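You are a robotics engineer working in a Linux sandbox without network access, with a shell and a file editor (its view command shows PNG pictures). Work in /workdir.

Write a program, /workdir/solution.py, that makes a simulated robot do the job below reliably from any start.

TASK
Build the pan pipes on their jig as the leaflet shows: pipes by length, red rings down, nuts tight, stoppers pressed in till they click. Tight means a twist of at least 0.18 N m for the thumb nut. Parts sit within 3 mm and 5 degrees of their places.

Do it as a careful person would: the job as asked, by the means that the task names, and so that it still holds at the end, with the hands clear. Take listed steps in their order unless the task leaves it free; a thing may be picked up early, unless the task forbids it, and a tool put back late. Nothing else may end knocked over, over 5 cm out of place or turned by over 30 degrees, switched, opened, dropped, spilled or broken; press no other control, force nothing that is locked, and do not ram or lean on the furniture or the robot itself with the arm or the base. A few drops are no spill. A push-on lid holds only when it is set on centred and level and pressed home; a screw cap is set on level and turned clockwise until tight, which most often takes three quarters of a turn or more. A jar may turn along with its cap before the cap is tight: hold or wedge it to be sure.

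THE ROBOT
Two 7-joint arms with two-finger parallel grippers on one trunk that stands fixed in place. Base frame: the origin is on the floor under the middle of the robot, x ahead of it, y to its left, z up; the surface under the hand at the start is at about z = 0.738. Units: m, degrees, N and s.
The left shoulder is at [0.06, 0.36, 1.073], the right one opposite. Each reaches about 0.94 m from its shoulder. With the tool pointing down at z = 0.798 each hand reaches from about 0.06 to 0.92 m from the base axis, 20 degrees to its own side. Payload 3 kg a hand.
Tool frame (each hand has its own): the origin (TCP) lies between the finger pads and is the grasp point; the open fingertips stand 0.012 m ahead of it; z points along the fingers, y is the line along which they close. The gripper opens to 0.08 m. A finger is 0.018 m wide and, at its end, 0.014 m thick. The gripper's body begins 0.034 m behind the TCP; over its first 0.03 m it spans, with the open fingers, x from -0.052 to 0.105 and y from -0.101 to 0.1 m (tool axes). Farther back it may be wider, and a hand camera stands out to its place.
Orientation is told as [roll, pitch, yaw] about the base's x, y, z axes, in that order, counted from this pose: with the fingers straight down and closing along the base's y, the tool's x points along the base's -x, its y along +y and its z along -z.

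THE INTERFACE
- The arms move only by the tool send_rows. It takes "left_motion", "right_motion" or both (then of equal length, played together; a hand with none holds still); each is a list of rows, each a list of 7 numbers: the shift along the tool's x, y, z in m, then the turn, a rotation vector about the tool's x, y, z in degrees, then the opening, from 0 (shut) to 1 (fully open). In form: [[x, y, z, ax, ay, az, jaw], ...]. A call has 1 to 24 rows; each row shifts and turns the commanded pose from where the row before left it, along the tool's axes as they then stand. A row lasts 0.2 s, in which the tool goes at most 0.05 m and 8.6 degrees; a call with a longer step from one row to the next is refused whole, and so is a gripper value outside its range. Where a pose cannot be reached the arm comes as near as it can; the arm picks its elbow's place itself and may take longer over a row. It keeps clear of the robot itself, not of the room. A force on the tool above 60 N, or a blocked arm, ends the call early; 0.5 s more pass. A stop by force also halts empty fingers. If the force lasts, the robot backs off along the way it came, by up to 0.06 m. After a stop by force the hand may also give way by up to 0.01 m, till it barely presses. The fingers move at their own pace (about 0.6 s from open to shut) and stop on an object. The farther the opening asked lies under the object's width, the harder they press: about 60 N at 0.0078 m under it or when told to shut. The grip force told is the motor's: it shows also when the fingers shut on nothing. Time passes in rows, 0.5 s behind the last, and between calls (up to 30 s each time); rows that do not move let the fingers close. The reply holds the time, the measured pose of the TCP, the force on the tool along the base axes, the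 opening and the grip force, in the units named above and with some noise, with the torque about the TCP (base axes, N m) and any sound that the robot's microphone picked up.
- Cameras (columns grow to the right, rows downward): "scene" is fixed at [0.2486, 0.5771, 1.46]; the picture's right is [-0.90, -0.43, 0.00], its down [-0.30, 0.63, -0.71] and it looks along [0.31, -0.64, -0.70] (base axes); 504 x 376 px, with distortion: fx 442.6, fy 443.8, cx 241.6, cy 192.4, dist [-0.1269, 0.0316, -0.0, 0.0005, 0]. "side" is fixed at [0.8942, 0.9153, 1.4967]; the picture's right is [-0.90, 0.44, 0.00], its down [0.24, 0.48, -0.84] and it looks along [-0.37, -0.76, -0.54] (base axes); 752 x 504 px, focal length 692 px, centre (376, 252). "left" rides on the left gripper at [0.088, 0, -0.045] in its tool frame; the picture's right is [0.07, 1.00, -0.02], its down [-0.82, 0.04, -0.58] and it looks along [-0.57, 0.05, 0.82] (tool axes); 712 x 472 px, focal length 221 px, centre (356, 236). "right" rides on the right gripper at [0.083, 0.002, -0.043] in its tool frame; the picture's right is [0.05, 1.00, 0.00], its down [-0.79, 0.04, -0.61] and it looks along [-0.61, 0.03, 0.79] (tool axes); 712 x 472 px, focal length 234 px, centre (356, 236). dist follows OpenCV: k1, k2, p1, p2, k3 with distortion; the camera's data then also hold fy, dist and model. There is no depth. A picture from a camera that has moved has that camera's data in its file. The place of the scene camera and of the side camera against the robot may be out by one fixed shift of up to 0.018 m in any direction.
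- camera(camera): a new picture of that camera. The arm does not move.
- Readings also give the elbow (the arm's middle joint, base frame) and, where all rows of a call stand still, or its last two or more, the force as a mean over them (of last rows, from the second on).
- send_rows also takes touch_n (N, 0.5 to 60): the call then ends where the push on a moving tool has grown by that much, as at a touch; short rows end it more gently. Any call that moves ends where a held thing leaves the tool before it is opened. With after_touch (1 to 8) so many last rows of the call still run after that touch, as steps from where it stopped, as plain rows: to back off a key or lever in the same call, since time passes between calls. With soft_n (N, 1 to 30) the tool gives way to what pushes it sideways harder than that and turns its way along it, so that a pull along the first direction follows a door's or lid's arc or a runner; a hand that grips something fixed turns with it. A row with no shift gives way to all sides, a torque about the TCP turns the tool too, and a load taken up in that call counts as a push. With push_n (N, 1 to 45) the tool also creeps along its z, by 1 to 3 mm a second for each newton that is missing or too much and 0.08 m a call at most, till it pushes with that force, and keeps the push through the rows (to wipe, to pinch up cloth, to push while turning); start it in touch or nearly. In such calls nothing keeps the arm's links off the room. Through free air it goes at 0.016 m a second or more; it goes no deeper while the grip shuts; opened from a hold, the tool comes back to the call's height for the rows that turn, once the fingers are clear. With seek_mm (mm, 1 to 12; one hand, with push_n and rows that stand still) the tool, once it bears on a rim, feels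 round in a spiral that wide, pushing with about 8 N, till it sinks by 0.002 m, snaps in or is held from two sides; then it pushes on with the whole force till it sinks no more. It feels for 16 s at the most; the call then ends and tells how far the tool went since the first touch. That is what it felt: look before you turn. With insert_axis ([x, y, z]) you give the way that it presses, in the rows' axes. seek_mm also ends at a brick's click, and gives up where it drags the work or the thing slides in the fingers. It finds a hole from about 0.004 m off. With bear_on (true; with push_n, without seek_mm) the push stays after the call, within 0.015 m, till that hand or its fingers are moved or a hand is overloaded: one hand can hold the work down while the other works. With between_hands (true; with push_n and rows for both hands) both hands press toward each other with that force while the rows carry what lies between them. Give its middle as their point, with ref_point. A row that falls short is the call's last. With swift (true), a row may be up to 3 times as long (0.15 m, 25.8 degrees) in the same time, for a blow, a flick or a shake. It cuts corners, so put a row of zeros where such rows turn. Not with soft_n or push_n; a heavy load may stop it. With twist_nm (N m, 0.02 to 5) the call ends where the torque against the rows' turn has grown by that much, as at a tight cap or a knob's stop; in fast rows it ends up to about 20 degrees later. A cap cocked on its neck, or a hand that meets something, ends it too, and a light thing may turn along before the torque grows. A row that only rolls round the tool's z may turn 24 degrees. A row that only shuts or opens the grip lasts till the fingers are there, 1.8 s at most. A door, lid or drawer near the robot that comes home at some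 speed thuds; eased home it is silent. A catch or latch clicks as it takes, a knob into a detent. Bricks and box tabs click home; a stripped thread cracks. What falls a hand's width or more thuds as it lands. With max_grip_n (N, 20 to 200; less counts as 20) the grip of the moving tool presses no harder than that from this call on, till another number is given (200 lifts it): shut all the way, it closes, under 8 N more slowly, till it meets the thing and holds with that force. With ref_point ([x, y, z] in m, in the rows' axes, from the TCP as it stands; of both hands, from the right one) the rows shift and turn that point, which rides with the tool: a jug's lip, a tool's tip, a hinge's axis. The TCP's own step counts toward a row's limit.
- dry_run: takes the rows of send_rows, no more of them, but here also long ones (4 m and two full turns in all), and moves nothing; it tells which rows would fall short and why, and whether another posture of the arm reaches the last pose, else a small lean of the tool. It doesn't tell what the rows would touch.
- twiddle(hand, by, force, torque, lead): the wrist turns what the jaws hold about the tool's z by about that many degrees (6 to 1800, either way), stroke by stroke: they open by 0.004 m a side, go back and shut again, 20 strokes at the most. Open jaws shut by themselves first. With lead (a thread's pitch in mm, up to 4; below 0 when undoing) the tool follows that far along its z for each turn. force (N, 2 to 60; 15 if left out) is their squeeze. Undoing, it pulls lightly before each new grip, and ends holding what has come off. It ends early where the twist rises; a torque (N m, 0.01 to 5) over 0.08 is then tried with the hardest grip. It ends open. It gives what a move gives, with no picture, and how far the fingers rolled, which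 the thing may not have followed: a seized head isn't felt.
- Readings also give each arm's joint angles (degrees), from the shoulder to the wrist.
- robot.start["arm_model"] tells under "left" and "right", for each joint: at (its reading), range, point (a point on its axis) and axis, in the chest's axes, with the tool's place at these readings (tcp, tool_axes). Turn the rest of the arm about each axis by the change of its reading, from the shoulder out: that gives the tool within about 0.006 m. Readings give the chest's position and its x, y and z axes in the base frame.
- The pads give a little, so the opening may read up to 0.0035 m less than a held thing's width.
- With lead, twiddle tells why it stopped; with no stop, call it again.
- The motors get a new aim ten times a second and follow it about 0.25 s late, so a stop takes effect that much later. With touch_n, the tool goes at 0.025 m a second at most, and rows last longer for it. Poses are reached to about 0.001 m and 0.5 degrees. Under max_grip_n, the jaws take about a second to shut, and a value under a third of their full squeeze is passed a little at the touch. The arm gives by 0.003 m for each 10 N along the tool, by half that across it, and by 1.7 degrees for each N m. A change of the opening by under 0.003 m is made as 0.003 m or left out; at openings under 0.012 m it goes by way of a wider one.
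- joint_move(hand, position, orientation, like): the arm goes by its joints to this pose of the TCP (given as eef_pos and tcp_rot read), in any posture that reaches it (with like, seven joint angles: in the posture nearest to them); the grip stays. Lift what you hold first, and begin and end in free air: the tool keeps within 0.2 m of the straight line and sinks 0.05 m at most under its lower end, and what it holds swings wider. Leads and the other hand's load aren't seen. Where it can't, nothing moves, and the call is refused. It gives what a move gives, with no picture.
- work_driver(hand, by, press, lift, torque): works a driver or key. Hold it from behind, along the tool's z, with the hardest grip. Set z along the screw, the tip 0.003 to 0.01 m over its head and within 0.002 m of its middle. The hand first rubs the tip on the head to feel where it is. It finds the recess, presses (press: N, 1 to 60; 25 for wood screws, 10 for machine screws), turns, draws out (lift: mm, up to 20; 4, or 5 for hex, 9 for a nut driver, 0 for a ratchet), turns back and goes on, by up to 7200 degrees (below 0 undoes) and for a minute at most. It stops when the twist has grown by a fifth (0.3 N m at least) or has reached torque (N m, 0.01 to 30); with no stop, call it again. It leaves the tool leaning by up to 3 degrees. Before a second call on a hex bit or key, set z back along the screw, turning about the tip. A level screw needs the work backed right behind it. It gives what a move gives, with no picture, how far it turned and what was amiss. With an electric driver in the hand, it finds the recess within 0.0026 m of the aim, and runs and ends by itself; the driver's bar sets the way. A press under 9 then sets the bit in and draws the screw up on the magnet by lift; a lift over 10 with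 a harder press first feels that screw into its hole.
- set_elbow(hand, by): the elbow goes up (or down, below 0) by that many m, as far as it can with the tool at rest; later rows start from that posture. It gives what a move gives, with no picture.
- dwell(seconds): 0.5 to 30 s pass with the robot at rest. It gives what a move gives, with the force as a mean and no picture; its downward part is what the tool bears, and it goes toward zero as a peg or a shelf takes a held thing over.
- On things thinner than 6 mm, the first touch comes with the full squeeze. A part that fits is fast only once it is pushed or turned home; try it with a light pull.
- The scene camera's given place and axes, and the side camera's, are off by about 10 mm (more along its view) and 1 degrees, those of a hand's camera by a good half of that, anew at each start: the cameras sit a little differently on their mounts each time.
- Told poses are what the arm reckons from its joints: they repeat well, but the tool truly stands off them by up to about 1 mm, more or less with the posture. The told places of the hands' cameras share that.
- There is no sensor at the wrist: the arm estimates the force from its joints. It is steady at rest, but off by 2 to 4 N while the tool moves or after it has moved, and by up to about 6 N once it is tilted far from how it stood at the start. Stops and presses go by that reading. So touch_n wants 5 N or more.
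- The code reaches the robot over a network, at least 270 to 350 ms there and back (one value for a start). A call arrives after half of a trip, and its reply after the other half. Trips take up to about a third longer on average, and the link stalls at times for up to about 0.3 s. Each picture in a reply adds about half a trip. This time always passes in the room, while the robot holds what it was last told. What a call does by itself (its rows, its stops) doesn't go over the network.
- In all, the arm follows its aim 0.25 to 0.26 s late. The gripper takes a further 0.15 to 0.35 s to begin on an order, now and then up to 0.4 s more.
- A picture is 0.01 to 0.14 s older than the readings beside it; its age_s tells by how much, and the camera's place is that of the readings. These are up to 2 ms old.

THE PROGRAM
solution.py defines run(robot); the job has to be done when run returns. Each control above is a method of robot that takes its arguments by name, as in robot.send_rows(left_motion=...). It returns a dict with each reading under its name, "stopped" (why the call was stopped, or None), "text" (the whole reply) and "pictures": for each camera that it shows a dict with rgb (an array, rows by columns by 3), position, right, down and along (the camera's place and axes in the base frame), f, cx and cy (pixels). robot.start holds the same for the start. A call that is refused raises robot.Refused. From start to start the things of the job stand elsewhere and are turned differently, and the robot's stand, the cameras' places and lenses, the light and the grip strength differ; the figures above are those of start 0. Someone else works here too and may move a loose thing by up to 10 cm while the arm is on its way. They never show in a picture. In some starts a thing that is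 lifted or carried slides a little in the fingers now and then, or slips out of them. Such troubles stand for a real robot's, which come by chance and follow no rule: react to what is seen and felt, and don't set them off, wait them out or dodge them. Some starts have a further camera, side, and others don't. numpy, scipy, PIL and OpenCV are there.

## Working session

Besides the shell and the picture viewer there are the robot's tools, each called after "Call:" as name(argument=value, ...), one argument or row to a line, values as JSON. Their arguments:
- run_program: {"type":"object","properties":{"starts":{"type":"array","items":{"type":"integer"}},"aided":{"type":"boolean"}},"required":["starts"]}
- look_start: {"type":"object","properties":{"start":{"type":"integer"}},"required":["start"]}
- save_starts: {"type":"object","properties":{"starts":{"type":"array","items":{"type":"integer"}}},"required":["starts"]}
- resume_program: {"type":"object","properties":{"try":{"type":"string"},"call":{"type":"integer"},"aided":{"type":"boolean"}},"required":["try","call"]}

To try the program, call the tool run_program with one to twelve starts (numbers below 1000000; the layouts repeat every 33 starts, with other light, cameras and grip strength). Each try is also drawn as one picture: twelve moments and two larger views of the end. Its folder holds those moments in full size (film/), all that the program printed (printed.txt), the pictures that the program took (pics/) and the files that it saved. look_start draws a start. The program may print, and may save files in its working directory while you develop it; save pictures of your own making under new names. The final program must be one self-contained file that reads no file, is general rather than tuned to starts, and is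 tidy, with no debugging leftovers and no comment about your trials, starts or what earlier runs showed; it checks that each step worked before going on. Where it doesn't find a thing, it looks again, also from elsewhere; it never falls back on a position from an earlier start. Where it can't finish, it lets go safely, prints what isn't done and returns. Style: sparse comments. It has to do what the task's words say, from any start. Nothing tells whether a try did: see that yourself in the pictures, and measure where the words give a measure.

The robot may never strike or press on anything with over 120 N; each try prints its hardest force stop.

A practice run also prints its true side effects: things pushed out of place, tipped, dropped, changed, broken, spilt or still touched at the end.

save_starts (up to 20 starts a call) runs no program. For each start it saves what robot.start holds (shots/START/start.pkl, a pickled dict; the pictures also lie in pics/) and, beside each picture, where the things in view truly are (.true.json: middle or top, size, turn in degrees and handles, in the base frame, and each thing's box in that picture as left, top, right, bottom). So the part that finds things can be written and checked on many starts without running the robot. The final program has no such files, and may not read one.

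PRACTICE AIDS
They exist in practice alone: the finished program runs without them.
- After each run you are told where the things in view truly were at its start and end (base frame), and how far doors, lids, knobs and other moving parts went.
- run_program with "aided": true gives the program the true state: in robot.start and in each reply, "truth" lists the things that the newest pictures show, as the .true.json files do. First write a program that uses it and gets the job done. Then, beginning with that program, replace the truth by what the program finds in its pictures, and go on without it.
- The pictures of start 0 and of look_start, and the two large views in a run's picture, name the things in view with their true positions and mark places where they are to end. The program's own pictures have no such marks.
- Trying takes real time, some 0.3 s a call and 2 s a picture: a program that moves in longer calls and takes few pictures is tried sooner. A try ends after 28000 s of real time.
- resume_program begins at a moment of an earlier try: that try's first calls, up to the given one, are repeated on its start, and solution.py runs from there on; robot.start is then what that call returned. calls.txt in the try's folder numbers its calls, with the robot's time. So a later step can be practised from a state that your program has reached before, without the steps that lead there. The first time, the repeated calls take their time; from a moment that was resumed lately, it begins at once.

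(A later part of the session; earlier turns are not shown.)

```bash
cd /workdir; cat src/c_bench.py
```

```text
def family(kind):
    return 'pipe' if kind in PIPES else kind.split()[-1]


def stance(thing):
    """1 if it stands, 0 if it lies, -1 if it stands on its head."""
    return round(thing.T[2, 2] * .8)


def leans(thing):
    return thing.radius > 30 and abs(thing.T[2, 2]) < .985


def tilt_of(thing):
    return np.degrees(np.arccos(np.clip(thing.T[2, 2], -1, 1)))


def askew(thing):
    """Whether a small thing is propped up by something, in none of its stances."""
    return thing.kind in STANCES and all(abs(tilt_of(thing) - tilt) > 7 for _, tilt in STANCES[thing.kind][1:])


def doubt_of(thing, shift):
    if askew(thing):
        return shift, shift, 0, *[3 + 2 * shift] * 3
    if family(thing.kind) == 'band':
        return shift, shift, 2, 4 * shift, 1, shift / 3
    if not stance(thing):
        return shift, shift, 0, 0, 0, shift * 110 / thing.height
    return shift, shift, 0, 0, 0, 0


class Bench:
    """What is known of the work. The tray's x runs to the robot's left and its y toward the robot."""
    SURE = {'band': .36, 'nut': .52, 'pipe': .38, 'stopper': .33, 'jig': .3}
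    CLEAR = 1.35

    def __init__(self, rings):
        self.rings, self.scale, self.mat = rings, rings.scale, rings.T[2, 3]
        self.fixed = [rings, self.make('pegs', rings.T)]
        self.jig = self.make('jig', rings.T @ pose([0, -102.4 * self.scale, 0]))
        self.built, self.loose, self.held = [self.jig], [], []

    def make(self, kind, T):
        return Thing(kind, T, self.scale)

    @property
    def things(self):
        return self.fixed + self.built + self.loose

    @property
    def missing(self):
        kinds = [thing.kind for thing in self.things + self.held]
        return [kind for kind, count in KIT.items() if kinds.count(kind) < count]

    def ground(self, point):
        x, y, _ = self.rings.local(point)
        return self.mat - 10 * (abs(x) > 400 or not -200 < y < 115)

    def covers(self, point):
        x, y, _ = self.rings.local(point)
        return abs(x) < 500 and -245 < y < 175

    def bears(self, foot):
        under, over = np.min([thing.distance(foot + np.outer((0, 4), UP)) for thing in [self.rings, *self.built[:3]]], 0)
        return over > 1 and under < 1.5 or abs(foot[2] - self.ground(foot)) < 1 and self.jig.distance(foot[None])[0] > 7

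    def spots(self, view, uv, height):
        """Where a point may be that is seen at uv and lies that high over the table, the mat or a part of the work."""
        points = [view.on_level(uv, self.mat + (level + height) * self.scale) for level in LEVELS]
        return [point for point in points if self.bears(point - UP * height * self.scale)]

    def laid(self, kind, point, at, yaw=0., pitch=0.):
        return self.make(kind, pose(point, yaw + heading(self.rings.T[:3, 0]), pitch) @ pose(-UP * at * self.scale))

    def discs(self, view, height, *rims):
        return view.discs(self.rings.T @ pose(UP * height * self.scale), (510, 270), *rims)

    def best_views(self, thing, views):
        traces = sorted((Trace([thing], view, self.things) for view in views), key=lambda trace: -trace.weight.sum())
        return [trace.view for trace in traces if trace.share > .4][:3]

    def evidence(self, thing, views, level=0):
        return sum(Trace([thing], view, self.things).evidence(level) for view in views)

    def variants(self, thing):
        """What looks like the thing in part: a pipe of another length, a band that lies some holes farther on."""
        shifts = HOLES_X[:7] - HOLES_X[3] if family(thing.kind) == 'band' else [0]
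        return [self.make(kind, thing.T @ pose([shift * self.scale, 0, 0]))
                for kind in KIT if family(kind) == family(thing.kind) for shift in shifts]

    def best_variant(self, thing, views):
        fit([thing], views, doubt_of(thing, 3), self.things)
        thing = max(self.variants(thing), key=lambda variant: self.evidence(variant, views))
        return -self.evidence(thing, views), [thing]

    def guess_bands(self, view, views):
        for T in find_rows(*self.discs(view, 17, (8.95 * self.scale, 0, -1)), HOLES_X * self.scale, 3):
            band = self.make('plain band', T @ pose(-UP * BAND_THICK))
            if self.is_free(band) and (best := self.best_views(band, views)):
                yield self.best_variant(band, best)

    def guess_nuts(self, view, views):
        for level in (0, POCKET_FLOOR, BAND_TOP)[:len(views)]:
            for point in find_discs(*self.discs(view, level + NUT_HEIGHT, (12 * self.scale, 1, 1), (2.7, 0, -1)), .35, 14):
                spots = self.spots(view, view.project(point), NUT_HEIGHT)
                yield norm(view.eye - point), [self.laid('nut', spot, NUT_HEIGHT) for spot in spots if abs(spot - point)[2] < 18]

    def guess_stoppers(self, view, _):
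        for uv in find_blobs(view, view.levels[0][1][..., GREEN], self.mat, 7, .25, 60):
            yield norm(view.eye - view.on_level(uv, self.mat)), self.readings('stopper', view, uv)

    def readings(self, kind, view, uv):
        bulk, *stances = STANCES[kind]
        return [self.laid(kind, spot, bulk, yaw, tilt) for height, tilt in stances
                for spot in self.spots(view, uv, height) for yaw in range(0, 360, 30 if tilt % 180 else 360)]

    def flipped(self, thing):
        return self.make(thing.kind, thing.T @ pose(UP * 2 * STANCES[thing.kind][0] * self.scale, pitch=180))

    def guess_pipes(self, view, views):
        """Mouths under which this view and another one show cane."""
        for kind, level in itertools.product(set(PIPES) & set(self.missing), (0, POCKET_FLOOR, BAND_TOP)[:len(self.built)]):
            for point in find_discs(*self.discs(view, level + PIPES[kind], (6.1 * self.scale, 0, -1)), .65, 30):
                for spot in self.spots(view, view.project(point), PIPES[kind]):
                    pipe = self.laid(kind, spot, PIPES[kind])
                    axis = pipe.world(np.linspace(12, PIPES[kind] - 4, 8)[:, None] * UP)
                    if (abs(spot - point)[2] < 18 and view.shows_wood(axis) and sum(other.shows_wood(axis) for other in views) > 1
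                            and self.is_free(pipe) and self.evidence(pipe, [view]) > 3
                            and len(best := self.best_views(pipe, views)) > 1 and self.evidence(pipe, best) > 8):
                        yield self.best_variant(pipe, best)

    def is_free(self, thing):
        """Whether the thing has room; it may have knocked small loose things away, and a pipe may stand in the bands."""
        core, margins = thing.solids[:, :3], {('pipe', 'pipe'): 6.5}
        if thing.kind in PIPES and leans(thing):
            core = np.linspace(8, thing.height - 8, 12)[:, None] * UP
        else:
            margins['pipe', 'band'] = -np.inf
        others = [other for other in self.loose if other.radius > 30 or thing.radius < 30]
        for other in self.built + others + [self.rings] * (thing.kind == 'nut'):
            if (norm(other.middle - thing.middle) < other.radius + thing.radius
                    and min(*other.distance(thing.world(core)), *thing.distance(other.middle[None]))
                    < margins.get((family(thing.kind), family(other.kind)), 2)):
                return False
        return self.covers(thing.middle) and thing.cloud()[:, 2].min() > self.ground(thing.middle) - 10

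    def best_reading(self, rivals, views):
        rivals = sorted(rivals, key=lambda thing: self.evidence(thing, views, 1))
        rivals = {*rivals[-4:], *{(stance(thing), askew(thing)): thing for thing in rivals}.values()}
        scores = {thing: fit([thing], views, doubt_of(thing, 2), self.things) for thing in rivals}
        best = max(rivals, key=lambda thing: self.evidence(thing, views) * (1 - .15 * askew(thing)))
        return scores[best] / self.SURE[family(best.kind)], best

    def add(self, thing):
        if thing.kind in self.missing and self.is_free(thing):
            self.loose.append(thing)

    def adopt(self, guesses, views, least):
        """Takes the best reading of each guess: the clear ones in their rank's order first, then the faint ones."""
        found = []
        for _, rivals in sorted(guesses, key=lambda guess: guess[0]):
            rivals = list(filter(self.is_free, rivals)) if {t.kind for t in rivals} & set(self.missing) else []
            if rivals and (best := self.best_views(rivals[0], views)):
                found.append(self.best_reading(rivals, best))
                if found[-1][0] > self.CLEAR:
                    self.add(found[-1][1])
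        for clearness, thing in sorted(found, key=lambda pair: -pair[0]):
            if clearness > least:
                self.add(thing)

    def search(self, views, hasty=False):
        """Looks for what is missing in the views; if hasty, only for what the last one shows clearly."""
        for name, guess in (('pipe', self.guess_pipes), ('band', self.guess_bands), ('stopper', self.guess_stoppers),
                            ('nut', self.guess_nuts)):
            if name in map(family, self.missing):
                self.adopt((place for view in views[-hasty:] for place in guess(view, views)), views, self.CLEAR if hasty else 1)

    def fallen_bands(self, kind, views):
        """Breeds poses in which all views show a band's colours, and fits those to the edges that match them best."""
        marks = [(x, y, 6, 0) for x in (*spaced(9) * 145, 141, -141) for y in (11, -11)]
        marks = np.array(marks + [(x, 0, z, 1) for x in (POST_X, -POST_X) for z in range(18, 45, 5) if kind == 'post band'])
        random, tints = np.random.default_rng(len(views)), [view.tints(self.things) for view in views]
        for middle in (-200, 0, 200):
            genes = random.normal((middle, -30, 20, 0, 0, 0), (90, 90, 20, 14, 3, 60), (30000, 6))
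            for spread in np.geomspace(5, 1, 9):
                turns = Rotation.from_euler('ZYX', genes[:, 3:], degrees=True).as_matrix()
                points = self.rings.world(genes[:, None, :3] + (marks[:, :3] - 6 * UP) @ turns.transpose(0, 2, 1))
                scores = sum(sample(blur(tint, spread * .7), view.project(points)) for view, tint in zip(views, tints))
                scores = scores[:, range(len(marks)), marks[:, 3].astype(int)].sum(1) * (points[..., 2].min(1) > self.mat - 10)
                best = genes[np.argsort(-scores)[:200]]
                genes = random.normal(np.repeat(best, 20, 0), spread * np.array([3, 1, 1.5, .5, .5, 4]))
            bands = [self.make(kind, pose(self.rings.world(gene[:3]), gene[3] + heading(self.rings.T[:3, 0]), gene[4], gene[5] + roll)
                               @ pose(-6 * UP))
                     for gene in best[:8] for roll in ((0, 12, -12) if kind == 'post band' else range(0, 360, 15))]
            for band in sorted(bands, key=lambda band: -self.evidence(band, views, 1))[:4]:
                fit([band], views, (3, 2, 3, 8, 2, 1), self.things, pose(band.world(6 * UP), heading(band.T[:3, 0])), 3)
                yield band

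    def coloured_spots(self, views, images, radius, threshold):
        """Points in free space that have the images' colour in two views or more, each with a view that shows it."""
        found, blurred = [], [blur(image, radius / 2) for image in images]
        for view, image in zip(views, images):
            for uv in find_blobs(view, image, self.mat, radius, threshold, 25):
                points = np.array([view.on_level(uv, self.mat + z) for z in range(-4, 96, 2)])
                colour = np.abs([sample(smooth, other.project(points)) for other, smooth in zip(views, blurred)])
                i = np.sqrt(colour).sum(0).argmax()
                if (self.covers(points[i]) and (colour[:, i] > threshold / 2).sum() > 1
                        and all(norm(point - points[i]) > 2 * radius for point, _ in found)
                        and all(thing.distance(points[[i]])[0] > 4 for thing in self.things)
                        and (radius < 5 or view.shows(points[[i]], self.things)[0])):
                    found.append((points[i], view))
        return found

    def tumbled(self, kind, point, views):
        """The poses that fit best for a small thing whose bulk is about at the point."""
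        things = [self.laid(kind, point, STANCES[kind][0], *way) for way in directions(range(15, 180, 15), 20)]
        best = self.best_views(things[0], views)
        for thing in sorted(things, key=lambda thing: -self.evidence(thing, best, 1))[:8 * (len(best) > 1)]:
            fit([thing], best, (2, 2, 3, 12, 12, 12), self.things, rounds=3)
            yield from (thing, self.flipped(thing))

    def fallen_pipes(self, kind, views):
        axis = np.linspace(15, PIPES[kind] - 5, 8)[:, None] * UP
        for point, view in self.coloured_spots(views, [view.redness for view in views], 3, .03):
            pipes = [self.laid(kind, point, 5.3, *way) for way in directions(range(6, 127, 6), 3)]
            pipes = [pipe for pipe in pipes if view.shows_wood(pipe.world(axis)) and self.is_free(pipe)]
            pipes = sorted(pipes, key=lambda pipe: -self.evidence(pipe, [view], 1))[:30]
            best = self.best_views(pipes[0], views) if pipes else []
            for pipe in sorted(pipes, key=lambda pipe: -self.evidence(pipe, best, 1))[:4 * (len(best) > 1)]:
                fit([pipe], best, (4, 3, 3, 2, 4, 0), self.things, pipe.T @ pose(UP * pipe.height / 2), 3)
                pipe.T = pose(pipe.T[:3, 3], heading(pipe.T[:3, 2]), tilt_of(pipe))
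                ring, *cane = sample(blur(view.redness, 1.5), view.project([point, *pipe.world(axis)]))
                if ring > 3 * np.median(cane):
                    yield pipe

    def search_fallen(self, views):
        """Looks for missing things in any pose."""
        for kind in set(STANCES) & set(self.missing):
            images = [view.tints(self.things)[..., 1] if kind == 'nut' else view.levels[0][1][..., GREEN] for view in views]
            spots = self.coloured_spots(views, images, 7, .55 if kind == 'nut' else .25)
            self.adopt(((0, [*self.readings(kind, view, view.project(point)), *self.tumbled(kind, point, views)])
                        for point, view in spots[:6]), views, 1)
        for kind in self.missing:
            if guess := {'band': self.fallen_bands, 'pipe': self.fallen_pipes}.get(family(kind)):
                things = [t for thing in guess(kind, views) for t in self.variants(thing) if t.kind in self.missing and self.is_free(t)]
                self.adopt([(0, sorted(things, key=lambda thing: -self.evidence(thing, views))[:1])], views, 1.1)

    def check(self, view, kinds):
        """Follows the loose things that the view shows well. Forgets and returns those that are gone."""
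        gone = []
        for thing in [thing for thing in self.loose if thing.kind in kinds]:
            sight = view.eye - thing.middle
            if not 100 < norm(sight) < 380 or unit(sight)[2] < .7 or Trace([thing], view, self.things).share < .55:
                continue
            self.loose.remove(thing)
            seen = max((t for t in self.variants(thing) if t.kind == thing.kind), key=lambda t: self.evidence(t, [view], 1))
            clearness, seen = self.best_reading([seen, self.make(thing.kind, thing.T)][:1 + apart(seen.T, thing.T, 1, 1)], [view])
            if thing.kind in STANCES and norm(sight) < 220:
                rivals = self.readings(thing.kind, view, view.project(seen.world(UP * STANCES[thing.kind][0])))
                clearness, seen = self.best_reading([seen] + [self.flipped(seen)] * askew(seen) + rivals, [view])
            thing.T = seen.T
            (self.loose if clearness > .85 else gone).append(thing)
        return gone

    def move_work(self, motion):
        for thing in self.built:
            thing.T = motion @ thing.T

    def follow_work(self, views):
        """Fits the upper band on the jig, or else the jig, and moves the rest of the work with it."""
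        mark = self.built[:3][-1]
        seen = self.make(mark.kind, mark.T)
        score = fit([seen], views, (1.5, 1.5, .7 * (mark is not self.jig), 0, 0, .5), set(self.things) - {mark}, rounds=3)
        if score > self.SURE[family(mark.kind)]:
            self.move_work(seen.T @ inv(mark.T))
            return True
        return False

    def follow_top(self, thing, x, views):
        """Measures the top of a post or of a pipe in the jig; the holes of the upper band leave both some play."""
        radius, mouths = (PIPE_RADIUS, thing.holes) if thing.kind in PIPES else (2.8, [])
        top = Thing(thing.kind, thing.T, self.scale, (np.array([rod(x, 0, radius, (thing.height - 25, thing.height))]), mouths))
        spread = 1.2, 1.2, .7 * (thing.kind in PIPES), 0, 0, 0
        if fit([top], views, spread, set(self.things) - {thing}, rounds=3) > self.SURE['jig']:
            thing.T = top.T

    def follow_tip(self, pipe, view, pivot):
        """Tilts a held pipe about the pivot so that its red ring lies where the view shows it, if it does."""
        facing = np.radians(heading(pipe.local(view.eye)))
        ring = around(facing + 1.3 * spaced(15)) * PIPE_RADIUS + 5.3 * UP
        ring = ring[view.shows(pipe.world(ring), self.things)]
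        if len(ring) < 10:
            return False
        shifts = np.array(list(itertools.product(np.arange(-12, 12, .2), np.arange(-6, 6, .2), [0])))
        scores = sample(view.redness, view.project(pipe.world(ring + shifts[:, None]))).mean(1)
        if scores.max() > .04:
            old, new = unit(pipe.world([5.3 * UP, 5.3 * UP + shifts[scores.argmax()]]) - pivot)
            pipe.T = twist([*pivot, *np.degrees(np.cross(old, new))]) @ pose(-pivot) @ pipe.T
        return True

    def is_seated(self, thing, view):
        """False only if the view shows the thing's place, but not the thing."""
        seen, others = self.make(thing.kind, thing.T), set(self.things) - {thing}
        score = fit([seen], [view], (1.2, 1.2, 1.5, 0, 0, 0), others)
        return (score > .75 * self.SURE[family(thing.kind)] and norm(seen.middle - thing.middle) < 6
                or Trace([thing], view, others).share < .25)

    def find_work(self, view):
        """Searches the view for a jig that has been moved."""
        trace, shifts = Trace([self.jig], view, self.things, self.jig.T), range(-120, 121, 8)
        steps = np.array([(x, y, 0, 0, 0, yaw, 0) for x in shifts for y in shifts for yaw in range(-24, 25, 3)])
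        trials = [self.make('jig', self.jig.T @ twist(step)) for step in steps[np.argsort(-trace.match(steps, 2))[:12]]]
        score, best = max(((fit([jig], [view], (5, 5, 0, 0, 0, 2)), jig) for jig in trials), key=lambda pair: pair[0])
        if score > self.SURE['jig']:
            self.move_work(best.T @ inv(self.jig.T))
        return score > self.SURE['jig']
```

```bash
cd /workdir; cat src/d_arm.py src/e_plan.py
```

```text
DOWNWARD = np.diag([-1., 1., -1., 1.])


class Trouble(Exception):
    """A step did not go as planned."""


class Slip(Trouble):
    """The load has left the fingers."""


class NoWay(Trouble):
    """There is no free way to a pose; nothing has moved."""


def tool(at, yaw=0., pitch=0., roll=0.):
    """Tool pose; at yaw 0 the camera is on the robot's side, and a positive pitch raises it."""
    return pose(at, yaw, pitch, roll) @ DOWNWARD


def angles(T):
    return Rotation.from_matrix((T @ DOWNWARD)[:3, :3]).as_euler('ZYX', degrees=True)


def shifted(T, shift):
    return pose(shift) @ T


def lifted(T, height):
    """The tool pose that much higher; fingers that close aslant go along their pads."""
    way = UP - T[:3, 1] * T[2, 1] * (abs(T[2, 1]) > .1)
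    return shifted(T, way * height / way[2])


def at_level(T, z):
    return shifted(T, UP * (z - T[2, 3]))


def between(a, b, step=45., turn=8.2, long_way=False):
    """Evenly spaced tool poses from a (left out) to b."""
    start, change = angles(a), wrap(angles(b) - angles(a))
    change[0] -= long_way * np.copysign(360, change[0])
    shift = b[:3, 3] - a[:3, 3]
    n = int(max(norm(shift) / step, np.hypot(np.abs(change[::2]).sum(), change[1]) / turn)) + 1
    return [tool(a[:3, 3] + shift * i / n, *(start + change * i / n)) for i in range(1, n + 1)]


def through(*poses):
    return [T for a, b in zip(poses, poses[1:]) for T in between(a, b)]


def parking(rings, arm):
    return tool([335, max(450 * arm.sign, rings.T[1, 3] - 510), rings.T[2, 3] + 360])


def rows_for(poses, opening):
    steps = inv(poses[:-1]) @ poses[1:]
    turns = Rotation.from_matrix(steps[:, :3, :3]).as_rotvec(degrees=True)
    return np.c_[steps[:, :3, 3] / 1000, turns, [min(opening / 80, 1)] * len(steps)].round(7).tolist()


class Arm:
    def __init__(self, robot, side):
        self.robot, self.side, self.sign = robot, side, 1 if side == 'left' else -1
        self.shoulder = np.array([60., 360. * self.sign, 1073.])
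        self.camera, self.reply = Camera(), robot.start
        self.aim, self.opening = self.T, self.gap
        self.load, self.grasp, self.snapped = None, None, False

    def read(self, name):
        return np.array(self.reply[f'{self.side}_{name}'], float)

    @property
    def T(self):
        return tool(self.read('eef_pos') * 1000, *self.read('tcp_rot')[::-1])

    @property
    def gap(self):
        return float(self.read('finger_gap')) * 1000

    def posture(self, poses):
        """For each tool pose, with the elbow up: how far it is inside the arm's limits, the wrist and its hinge."""
        poses = np.reshape(poses, (-1, 4, 4))
        x, z = poses[:, :3, 0], poses[:, :3, 2]
        flange = poses[:, :3, 3] - 207 * z - self.shoulder
        forearm = unit(unit(flange * [1, 1, 0]) - UP)
        for _ in range(7):
            offset = unit(forearm - z * (forearm * z).sum(1, keepdims=True))
            wrist = flange - 88 * offset
            span, out = norm(wrist, axis=1), unit(wrist * [1, 1, 0])
            bend = np.arccos(np.clip((span ** 2 + 392.8 ** 2 - 326.6 ** 2) / (2 * 392.8 * span), -1, 1))
            rise = np.maximum(np.arcsin(wrist[:, 2] / span) - bend - np.radians(12.1), -1.5)[:, None]
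            forearm = out * np.cos(rise) + UP * np.sin(rise)
        hinge = unit(np.cross(forearm, z))
        fifth = np.degrees(np.arccos(np.clip((hinge * np.cross(UP, out)).sum(1), -1, 1)))
        sixth = np.degrees(np.arccos(np.clip((forearm * z).sum(1), -1, 1)))
        seventh = heading([-(offset * x).sum(1), (np.cross(offset, x) * z).sum(1)])
        slack = np.min([(709 - span) / 2, (span - 165) / 5, 105 - fifth, 145 - sixth,
                        154 - np.abs(wrap(seventh + 45 * self.sign))], 0)
        return slack, wrist + self.shoulder, hinge

    def within_reach(self, T):
        """The pose, drawn toward the shoulder as far as the arm's length needs."""
        while norm(self.posture(T)[1] - self.shoulder) > 695:
            T = shifted(T, unit((self.shoulder - T[:3, 3]) * [1, 1, 0]) * 4)
        return T

    def raised(self, T, level):
        """The pose, raised toward that level as far as the arm reaches."""
        poses = [at_level(T, z) for z in np.arange(level, T[2, 3], -10)] + [T]
        return next((high for high, slack in zip(poses, self.posture(poses)[0]) if slack > -1), T)

    def manages(self, poses):
        marks = [self.aim, *poses[::-(len(poses) // 24 + 1)][::-1]]
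        return 'fall short' not in self.robot.dry_run(**{f'{self.side}_motion': rows_for(marks, self.opening)})['text']

    @property
    def twisted(self):
        return abs(self.read('joint angles')[2]) > 45

    def fold(self, goal):
        """Goes by the joints to a pose beside the shoulder, ending with the elbow up."""
        self.reply = self.robot.joint_move(hand=self.side, position=(goal[:3, 3] / 1000).tolist(),
                                           orientation=angles(goal)[::-1].tolist(), like=[-18, -50, 0, 156, 0, 75, -18])
        self.aim = goal
        if self.reply['stopped']:
            raise Trouble(f'the {self.side} arm was stopped: {self.reply["stopped"]}')

    def retreat(self, poses):
        """Follows the poses; an elbow that has swung out is raised on the way."""
        stride = 8 if self.twisted else len(poses)
        for i in range(0, len(poses), stride):
            self.follow(poses[i:i + stride])
            if self.twisted:
                self.reply = self.robot.set_elbow(hand=self.side, by=.2)

    def send(self, poses, opening=None, rest=0, **options):
        """Runs through the poses, a row each, and tells whether the call was stopped."""
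        self.opening = self.opening if opening is None else opening
        poses = [self.aim, *poses]
        poses += poses[-1:] * rest
        rows = rows_for(poses, self.opening)
        self.aim = poses[-1]
        for i in range(0, len(rows), 24):
            self.reply = self.robot.send_rows(**{f'{self.side}_motion': rows[i:i + 24]}, **options)
            self.snapped |= any(sound in str(self.reply.get('heard')) for sound in ('snap', 'click'))
            if self.reply['stopped'] or i + 24 < len(rows) and apart(poses[i + 24], self.T, 15, 8):
                self.aim = self.T
                break
        if self.load:
            self.load.T = self.T @ self.grasp
            if self.gap < 5 or 'left the tool' in str(self.reply['stopped']):
                raise Slip(f'the {self.load.kind} slipped out of the fingers')
        return bool(self.reply['stopped'])

    def follow(self, poses, opening=None, rest=1, tolerance=25.):
        if self.send(poses, opening, rest):
            raise Trouble(f'the {self.side} arm was stopped: {self.reply["stopped"]}')
        if apart(self.aim, self.T, 3, 2):
            self.aim = self.T
        if apart(poses[-1], self.T, tolerance, tolerance / 2):
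            raise Trouble(f'the {self.side} arm fell short')

    def move(self, goal, step=45., opening=None, rest=1):
        self.follow(between(self.aim, goal, step), opening, rest)

    def settle(self, goal):
        """Comes down on a near goal and aims off by what the joints' friction leaves."""
        above = shifted(goal, 3 * UP)
        self.follow(between(self.aim, above, 10) + between(above, goal, 1.6), tolerance=5)
        self.send([shifted(self.aim @ inv(self.T) @ goal, -1.2 * UP)])

    def rise(self, height):
        self.move(lifted(self.aim, height), 8, rest=0)

    def descend(self, goal, beyond=0., forces=(6, 8)):
        """Goes down to the goal's level, or that far beyond, unless it touches something; tells how far above it ends."""
        for force in forces:
            depth, marks = self.height_over(goal) + beyond, [0.]
            while marks[-1] < depth:
                marks.append(min(marks[-1] + (4 if 5 < marks[-1] < depth - 10 else 1.4), depth))
            touched = self.send([lifted(self.aim, -mark) for mark in marks[1:]], touch_n=force)
            if not touched or self.height_over(goal) < 2:
                break
        return self.height_over(goal)

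    def height_over(self, goal):
        return self.T[2, 3] - goal[2, 3]

    def rub(self, radius):
        """Presses lightly and circles, so that a load that rests on the rim of its seat drops in."""
        low, shares = shifted(self.aim, -3 * UP), np.linspace(0, 1, 45)
        spiral = around(shares * 7 * np.pi) * radius * np.minimum(.3 + shares, 1)[:, None]
        self.send([shifted(low, shift) @ pose(yaw=.5 * np.sin(share * 4 * np.pi)) for shift, share in zip(spiral, shares)]
                  + [low], rest=1)
        self.aim = self.T

    def push(self, floor):
        """Presses ever harder until something snaps or the tool sinks under the floor, and tells the level that it reached."""
        start = self.T
        for force in (15, 25, 35, 45):
            self.send([shifted(self.aim, (start - self.T)[:3, 3] * [1, 1, 0])], rest=5, push_n=force)
            if self.snapped or self.T[2, 3] < floor:
                break
        else:
            self.send([shifted(self.aim, -3.5 * UP)], rest=3)
        level = self.T[2, 3]
        self.send(between(self.aim, shifted(self.aim, 50 * UP), 8), rest=1)
        self.aim = self.T
        return level

    def roll(self, angle, step, **options):
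        """Turns the tool clockwise about its own z and tells whether it was stopped."""
        count = int(abs(angle) / step) + 1
        return self.send([self.aim @ pose(yaw=angle * (i + 1) / count) for i in range(count)], **options)

    def wrench(self, angle):
        """Turns what stands between the open fingers with a hard grip, and tells the torque that ends as they open again."""
        opening = self.opening
        self.jaws(0, max_grip_n=55)
        self.roll(angle, 3.1, rest=1)
        held = self.read('ft_torque')[2]
        self.jaws(opening)
        return held - self.read('ft_torque')[2]

    def jaws(self, opening, rest=0, **options):
        self.send([], opening, rest + 1, **options)

    def look(self):
        picture = self.robot.camera(camera=self.side)['pictures'][self.side]
        return View(picture, self.camera, hand_thing(self.T, self.gap))
# hold: the tool's pose on the thing; builds: whether the thing can be built in when it is held so.
Style = namedtuple('Style', 'cost hold width builds')
Move = namedtuple('Move', 'cost arm thing hold width opening goal rest')
ALL_ROUND = np.array([pose(yaw=yaw) for yaw in range(0, 360, 15)])


@lru_cache
def styles(kind, scale, standing):
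    """The ways to take a thing in that stance, best first."""
    name, top, found = family(kind), Thing(kind, np.eye(4)).height * scale, []
    if name == 'band':
        for x, z in itertools.product(range(-135, 136, 5), (8, 10.5, 13.6, 17)):
            found.append(Style(abs(x) / 8 + z / 2 - 4, tool([x, 0, z]), 28.6 * scale, abs(x) < 50))
        slants = (15, 4), (15, 7.7), (15, 10.5), (30, 4), (30, 7), (45, 4), (60, 14), (75, 17), (90, 10.5), (90, 15), (90, 20)
        for x, yaw, (roll, z) in itertools.product(range(-105, 106, 15), (0, 180), slants):
            width = BAND_THICK if roll > 45 else around(np.radians(roll)) @ (28.6, BAND_THICK, 0)
            hold = pose(UP * BAND_THICK / 2, roll=-roll) @ tool([x, 0, z], yaw)
            found.append(Style(abs(x) / 8 + roll % 90 / 3 + z / 3, hold, width * scale, False))
        if kind == 'post band':
            tips = np.array([(x, 0, POST_TOP) for x in (POST_X, -POST_X)]) * scale
            found = [style for style in found if hand_thing(style.hold, style.width).distance(tips).min() > 1]
            found += [Style(10, tool([x, -pitch / 12, 29], -90, pitch), 11.5, False) for x in tips[:, 0] for pitch in (0, -20, -39, -54)]
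    elif name == 'nut' and standing > 0:
        for x, pitch in itertools.product((0, 6.5, -6.5), (0, -20, -33)):
            found.append(Style(2 * abs(x) - pitch, tool([x, 0, 14.3 - pitch / 14], 0, pitch), 24.6 * scale, x == pitch == 0))
    elif name == 'nut' and standing < 0:
        found.append(Style(0, pose(UP * top, pitch=180) @ tool([3, 0, 16], 0, -28), 24.6 * scale, False))
    elif name == 'nut':
        for z, pitch in (15.7, -45), (8, -90):
            found.append(Style(0, tool([-4.5, 0, z], 0, pitch), 24.6 * scale, pitch > -90))
    elif name == 'pipe' and standing:
        for (pitch, cost), depth in itertools.product(((0, 0), (-18, 2), (35, 8), (-35, 12)), (15, 5)):
            found.append(Style(cost + 5 - depth / 3, tool([0, 0, top - depth], 0, pitch), 16.8 * scale, True))
    elif name == 'pipe':
        for depth in (14, 22):
            found.append(Style(0, tool([-8, 0, top - depth], 0, -45), 16.8 * scale, False))
        for z, yaw, pitch in itertools.product(np.linspace(5, top - 5, 9), (0, 180), (0, -20, 19, 28, 40)):
            hold = pose(pitch=-90) @ tool([z, 0, 5.6 + min(abs(pitch) / 9, 3)], yaw, pitch)
            found.append(Style(abs(z / top - .5) * 20 + abs(pitch) / 5, hold, 16.8 * scale, False))
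    elif standing > 0:
        for pitch in (0, -15, -28, -33, -41):
            found.append(Style(-pitch / 2, tool([0, 0, 10.2 * scale + 13.4 - pitch / 9], 0, pitch), 16.6 * scale, True))
    elif standing < 0:
        for pitch in (-20, -28, -35):
            hold = pose(pitch=180) @ tool([0, 0, 16 - STOPPER_HEIGHT * scale], 0, pitch)
            found.append(Style(-pitch - 20, hold, 16.6 * scale, False))
    else:
        for pitch in (-48, -43):
            found.append(Style(0, tool([-8, 0, SHANK * scale + 9], 0, pitch), 16.6 * scale, True))
        for yaw, x, z, pitch in itertools.product(range(0, 360, 15), (0, -3, 3, -6, 6), (5.2, 14.4), (0, -12, -23, -35)):
            level = pose(pitch=-93) @ pose([14 * scale, 0, 0], yaw)
            across = apply(inv(level), surface_points(kind) * scale)[:, 1]
            cost = abs(x) + (z - 5.2) * (3 + 2 * (yaw % 180 != 90)) - pitch / 5 + abs(wrap(2 * yaw)) / 60 + abs(wrap(4 * yaw)) / 25
            hold = level @ tool([x, (across.max() + across.min()) / 2, z - pitch / 9], 0, pitch)
            found.append(Style(cost, hold, np.ptp(across) + 1.2, False))
    return sorted(found, key=lambda style: style.cost)


def landings(thing, rest):
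    """Poses in which the thing can be let go so that it comes to lie in the rest pose, best first."""
    if family(thing.kind) == 'band':
        rolls = (0, 15, -15, 58, -58)[:5 if thing.kind == 'plain band' else 3]
        return [rest @ pose([0, roll / 8 - 14.3 * np.sign(roll), 0], roll=roll) @ pose([0, 14.3 * np.sign(roll), 0])
                for roll in rolls]
    if stance(thing) < 0:
        lift, tilt = (4, 10) if thing.kind == 'nut' else (8.5, 22)
        rest = rest @ pose([-lift, 0, 6], pitch=tilt) @ pose(-6 * UP)
    return [rest] if thing.kind in PIPES else [rest, shifted(rest, 14 * UP)]


def within(columns, lows, highs, margin):
    """The points, given and returned as columns, that lie in or near one of the boxes."""
    inside = (columns > np.array(lows)[..., None] - margin) & (columns < np.array(highs)[..., None] + margin)
< truncated lines 305-317 >
...thing not in [*ignore, arm.load])
        clouds = [thing.cloud((1.8 if thing in bench.loose else 1.3) if thing.kind in PIPES and stance(thing) else 1)
                  for thing in self.things]
        edge = [(x, y, 0) for x in range(-400, 401, 6) for y in (113, 107, 101, 95, 80, 60)]
        foot = [(x, y, 5) for x in range(-162, 163, 4) for y in range(-42, 43, 4) if abs(x) == 162 or abs(y) == 42]
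        other_arm = parked[:3, 3] + list(itertools.product(range(-245, 116, 45), range(-140, 141, 40), range(-270, 361, 45)))
        self.points = np.vstack(clouds + [bench.rings.world(edge), bench.jig.world(foot), other_arm])
        heights = range(0, 241, 20)
        self.bounds = bench.rings.world([(x, -258 - z / 2 * (abs(x) < 200), z) for x in range(-480, 481, 20) for z in heights]
                                        + [(x, y, z) for x in (480, -480) for y in range(-255, 150, 20) for z in heights])

    def gaps(self, poses, opening, points):
        """For each pose in turn, how far the hand, its load and the wrist stay from the points, up to 20."""
        bodies = [hand_thing(np.eye(4), opening)]
        if self.laden:
            bodies.append(Thing(self.arm.load.kind, self.arm.grasp, self.arm.load.scale))
        columns = points.T.copy()
        for T, _, wrist, hinge in zip(poses, *self.arm.posture(poses)):
            offsets = within(columns, [wrist], [wrist], 150).T - wrist
            found = [norm(offsets - np.outer(np.clip(offsets @ hinge, -70, 70), hinge), axis=1) - 60, [20]]
            for body in bodies:
                low, high = body.extents(T)
                near = within(within(columns, [low.min(0)], [high.max(0)], 20), low, high, 20)
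                found.append(body.distance(apply(inv(T), near.T)))
            yield np.concatenate(found).min()

    def costs(self, poses, opening):
        """How tight each pose is for the hand and the arm; infinite where it cannot be taken."""
        hand, slack = hand_thing(np.eye(4), opening), self.arm.posture(poses)[0]
        lows = np.array([hand.extents(T)[0][:, 2] for T in poses])
        fair = (slack > 0) & (lows[:, 0] > self.bench.mat + 2) & (lows.min(1) > [self.bench.ground(T[:3, 3]) - 1 for T in poses])
        costs = np.full(len(poses), np.inf)
        if fair.any():
            gaps, bounds = (np.array(list(self.gaps(poses[fair], opening, p))) for p in (self.points, self.bounds))
            raised = self.arm.posture(shifted(poses[fair], 90 * UP))[0]
            reach = norm(poses[fair, :2, 3] - self.arm.shoulder[:2], axis=1)
            costs[fair] = (np.where(gaps > .3, 20 / (1 + np.abs(gaps)), np.inf) + 2 * np.maximum(10 - bounds, 0)
                           + 30 / (2 + slack[fair]) + np.maximum(2 - raised, 0) + np.maximum(300 - reach, 0) / 2)
        return costs

    def route(self, goal, opening, margin, bend, long_way, rises):
        """Up, across and down, by the first of the rises that the obstacles and the arm allow."""
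        start, arm = self.arm.aim, self.arm
        side = unit(np.cross(UP, goal[:3, 3] - start[:3, 3] + [1e-3, 0, 0]))
        at_start, at_goal = self.gaps([start, goal], opening, self.points)
        least_slack = min(0, *arm.posture([start, goal])[0]) - 3
        for rise in rises:
            a, b = (arm.raised(T, max(start[2, 3], goal[2, 3]) + rise) for T in (start, goal))
            across = [a] + between(a, b, (12 if self.laden else 30) / (1 + bool(bend)), 4 if bend else 8.2, long_way)
            across = [shifted(T, side * bend * np.sin(share)) for T, share in zip(across, np.linspace(0, np.pi, len(across)))]
            places = np.array(across)[:, :3, 3]
            needs = np.minimum(margin, at_goal - 1 + .3 * norm(places - b[:3, 3], axis=1))
            if margin < 8:
                needs = np.minimum(needs, at_start - 1 + .2 * norm(places - a[:3, 3], axis=1))
            if (arm.posture(across)[0].min() > least_slack and norm(np.diff(places, axis=0), axis=1).max() < 49
                    and all(gap > need for gap, need in zip(self.gaps(across, opening, self.points), needs))):
                up = between(start, a, 30) + [a] if apart(start, a, 1, 1) else []
                down = [b] + between(b, goal, 25) if apart(goal, b, 1, 1) else [goal]
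                return up + across[1:-1] + between(across[-2], b, 12) + down

    def way_to(self, goal, opening):
        """The widest and straightest route; of the first few, one that the arm manages from its present posture."""
        shapes = list(itertools.product((15, 8, 4), (0, 70, -70, 140, -140), (False, True), (range(0, 261, 20), range(-180, 0, 30))))
        if self.laden and family(self.arm.load.kind) == 'band':
            shapes = list(itertools.product([6], (0, 40, -40), [False], [(0, 12)])) + shapes
        tried = []
        for route in itertools.islice(filter(None, (self.route(goal, opening, *shape) for shape in shapes)), 7):
            if self.arm.manages(route):
                return route
            tried.append(route)
        if not tried:
            raise NoWay(f'no free way for the {self.arm.side} arm')
        return tried[0]


class Planner:
    def __init__(self, bench, arms):
        self.bench, self.arms = bench, arms
        self.random, self.whim, self.chosen = np.random.default_rng(0), 0., {}

    def partner(self, arm):
        return next(other for other in self.arms if other is not arm)

    def room(self, arm, *ignore):
        return Room(self.bench, arm, parking(self.bench.rings, self.partner(arm)), ignore)

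    def choose(self, room, poses, opening, stride=np.inf):
        """The cheapest of the poses that point down, with its cost; after a failure the choice varies."""
        poses = poses[poses[:, 2, 2] < -.6]
        if not len(poses):
            return None
        turns = np.abs(wrap(heading(poses[:, :2, 1].T) - heading(room.arm.aim[:3, 1])))
        costs = (room.costs(poses, opening) + turns / 90 + np.abs(poses[:, 2, :2]) @ (3, 12)
                 + norm(poses[:, :3, 3] - room.arm.aim[:3, 3], axis=1) / stride + self.whim * self.random.random(len(poses)))
        return (costs.min(), poses[costs.argmin()]) if np.isfinite(costs.min()) else None

    def recall(self, room, thing, poses, opening):
        """The choice among grips on the thing, made once for a plan; only on a long one may the fingers close aslant."""
        key = room.arm, room.things, poses.tobytes(), opening
        if key not in self.chosen:
            self.chosen[key] = self.choose(room, poses[np.abs(poses[:, 2, 1]) < (.7 if thing.radius > 30 else .06)], opening)
        return self.chosen[key]

    def sweep(self, arm, at, ignore=(), margin=3.):
        """The yaw from which the hand can turn farthest clockwise about that point, and how far."""
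        room, yaws = self.room(arm, *self.bench.built, *ignore), np.arange(0, 360, 10)
        poses = np.array([tool(at, yaw) for yaw in yaws])
        free = np.minimum(2 * arm.posture(poses)[0] + 3, list(room.gaps(poses, 34, room.points))) > margin
        runs = [np.argmin([*np.roll(free[::-1], i + 1), False]) * 10 - 10 for i in range(len(yaws))]
        stroke = min(max(runs) // 30 * 30, 210)
        return yaws[np.argmax(runs)] - (max(runs) - stroke) / 2, stroke

    def picks(self, room, thing, holds, width):
        for extra, cost in ((3.5, 8), (6, 3), (12, 0)):
            best = self.recall(room, thing, thing.T @ holds, width + extra)
            if not best:
                return
            yield best[0] + cost, best[1], width + extra

    def carry(self, things, target, building, ignore=()):
        """The best way for one arm to take one of the things to the target pose."""
        best = None
        for thing, arm in itertools.product(things, self.arms):
            room = self.room(arm, thing, *ignore)
            turns = ALL_ROUND[::12] if family(thing.kind) == 'band' else ALL_ROUND
            for style in styles(thing.kind, thing.scale, 0 if leans(thing) and not building else stance(thing)):
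                if best and best.cost < style.cost + 4:
                    break
                holds = turns @ style.hold
                pick = (style.builds and not askew(thing) or not building) and cheapest(self.picks(room, thing, holds, style.width))
                if building and family(thing.kind) in ('pipe', 'stopper'):  # from the left, the longer pipes would hide it
                    holds = holds[holds[:, 1, 1] > -.8]
                goal = pick and self.recall(room, thing, target @ holds, style.width + 5)
                if goal and building and thing.kind == 'nut' and stance(thing):
                    yaw, stroke = self.sweep(arm, goal[1][:3, 3], [thing, *ignore])
                    goal = stroke >= 60 and (900 / stroke, tool(goal[1][:3, 3], yaw))
                if goal:
                    cost = style.cost + pick[0] + goal[0] + self.whim * self.random.random()
                    move = Move(cost, arm, thing, inv(thing.T) @ pick[1], style.width, pick[2], goal[1],
                                None if building else target)
                    best = cheapest([best, move])
        return best

    def rests(self, thing, flat, ignore=()):
        """Copies of the thing on free spots of the mat or the battens, lying on its side or standing."""
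        bench, band = self.bench, family(thing.kind) == 'band'
        if band:
            poses = [pose([x, y - 6 * flat, 7.6 + 14.3 * flat], roll=-90 * flat)
                     for y in (75, 80, 70) for x in (0, -60, 60, -165, 165)]
        else:
            spots = list(itertools.product((280, -280, 350, -350), () if flat else (-110, 10)))
            spots += itertools.product((0, -110, 110, -165, 165, -220, 220), (45, 65))
            z, tilt = STANCES[thing.kind][1] if thing.kind in STANCES else (8, 90)
            poses = [pose([x, y, z + .1], yaw, tilt) @ pose(-UP * thing.height / 2) if flat else pose([x, y, 0])
                     for x, y in spots for yaw in range(0, 360, 30 if flat else 360)]
        others = np.vstack([other.cloud() for other in set(bench.things) - set(ignore) if other is not thing or thing.radius < 30])
        others = others[others[:, 2] > bench.mat + 9 * band]
        rests = [bench.make(thing.kind, bench.rings.T @ T) for T in poses]
        gaps = [rest.distance(others[norm(others - rest.middle, axis=1) < rest.radius + 20]).min(initial=20) for rest in rests]
        return [rest for rest, gap in zip(rests, gaps) if gap > (5 if band else 16)]

    def detour(self, things, seat, ignore, limit):
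        """A move that puts one of the things, which all lie alike, down where building it in costs less than the limit."""
        thing = things[0]
        onward = [move for rest in self.rests(thing, thing.kind in STANCES and stance(thing) < 1, ignore)
                  if (move := self.carry([rest], seat, True, [thing, *ignore]))]
        onward = [move.thing.T for move in sorted(onward, key=lambda move: move.cost) if move.cost < limit]
        if move := self.transfer(things, onward[:12], ignore):
            return move
        for rest in self.rests(thing, True, ignore) if leans(thing) else ():
            if (move := self.carry(things, rest.T, False, ignore)) and self.transfer([rest], onward[:3], [thing, *ignore]):
                return move

    def transfer(self, things, rests, ignore):
        for targets in zip(*(landings(things[0], rest) for rest in rests)):
            for target, rest in zip(targets, rests):
                if move := self.carry(things, target, False, ignore):
                    return move._replace(rest=rest)

    def best_move(self, things, seat, ignore):
        best = self.carry(things, seat, True, ignore)
        for _, alike in itertools.groupby(sorted(things, key=stance), stance):
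            if not best or best.cost > 30:
                best = cheapest([best, self.detour(list(alike), seat, ignore, best.cost - 5 if best else np.inf)])
        return best

    def clearing(self, things, seat, ignore):
        """A move that takes another loose thing out of the way to the things or their seat."""
        def nearness(other):
            return norm((np.array([seat[:3, 3]] + [thing.middle for thing in things]) - other.middle)[:, :2], axis=1).min()

        others = sorted((other for other in self.bench.loose if other not in things and nearness(other) < 220), key=nearness)
        if not self.best_move(things, seat, [*ignore, *others]):
            return None
        for other in others[::-1]:
            if self.best_move(things, seat, {*ignore, *others} - {other}):
                others.remove(other)
        for other in others:
            rests = self.rests(other, stance(other) < 1)
            if move := self.transfer([other], [rest.T for rest in rests if nearness(rest) > max(150, nearness(other) + 30)], []):
                return move

    def strokes(self, thing, seat):
        """Strokes of the shut fingers, against its end or on top of it, that slide a long thing out past the jig's end."""
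        jig = self.bench.jig
        ends = jig.local(thing.world(np.outer((0, thing.height), UP) if thing.kind in PIPES else [(145, 0, 8), (-145, 0, 8)]))
        for tail, lead in (ends, ends[::-1]):
            way, out = np.diag(np.sign([lead[0] - tail[0], tail[1], 0]))[:2]
            length = 200 - lead @ way
            if length < 15 or abs(unit(lead - tail)[2]) > .6:
                continue
            rest = self.bench.make(thing.kind, shifted(thing.T, jig.T[:3, :3] @ way * length))
            risk = length / 10 + 3 * max((lead - tail) @ out, 0) + 40 * (not self.best_move([rest], seat, [thing]))
            for arm, pitch, aside, (ahead, up, stroke, cost), guided in itertools.product(
                    self.arms, (0, -9, -16), (0, 6), ((-24, 8.5, length + 9, 0), (15, 20, 50, 30)), (True, False)):
                start = tail + ahead * way + aside * out + up * UP
                end = start + stroke * way - 1.5 * UP + guided * out * min(58 - start @ out, 0) * min(stroke / 150, 1)
                yaw = heading(jig.T[:3, :3] @ -out)
                poses = np.array([tool(at, yaw, pitch) for at in jig.world(np.linspace(start, end, 8))])
                small = [other for other in self.bench.loose if other.radius < 30]
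                cost += risk - 10 * guided + self.room(arm, thing).costs(poses[:1], 0)[0] + self.whim * self.random.random()
                if np.isfinite(cost) and np.isfinite(cost := cost + self.room(arm, thing, *small).costs(poses, 0).max()):
                    yield Move(cost, arm, thing, inv(thing.T) @ poses[0], 0, 0, poses[-1], rest.T)

    def plan(self, kind, seat, *ignore):
        self.chosen.clear()
        things = [thing for thing in self.bench.loose if thing.kind == kind]
        return (self.best_move(things, seat, ignore) or self.clearing(things, seat, ignore)
                or cheapest(move for thing in things if thing.radius > 30 for move in self.strokes(thing, seat)))
```

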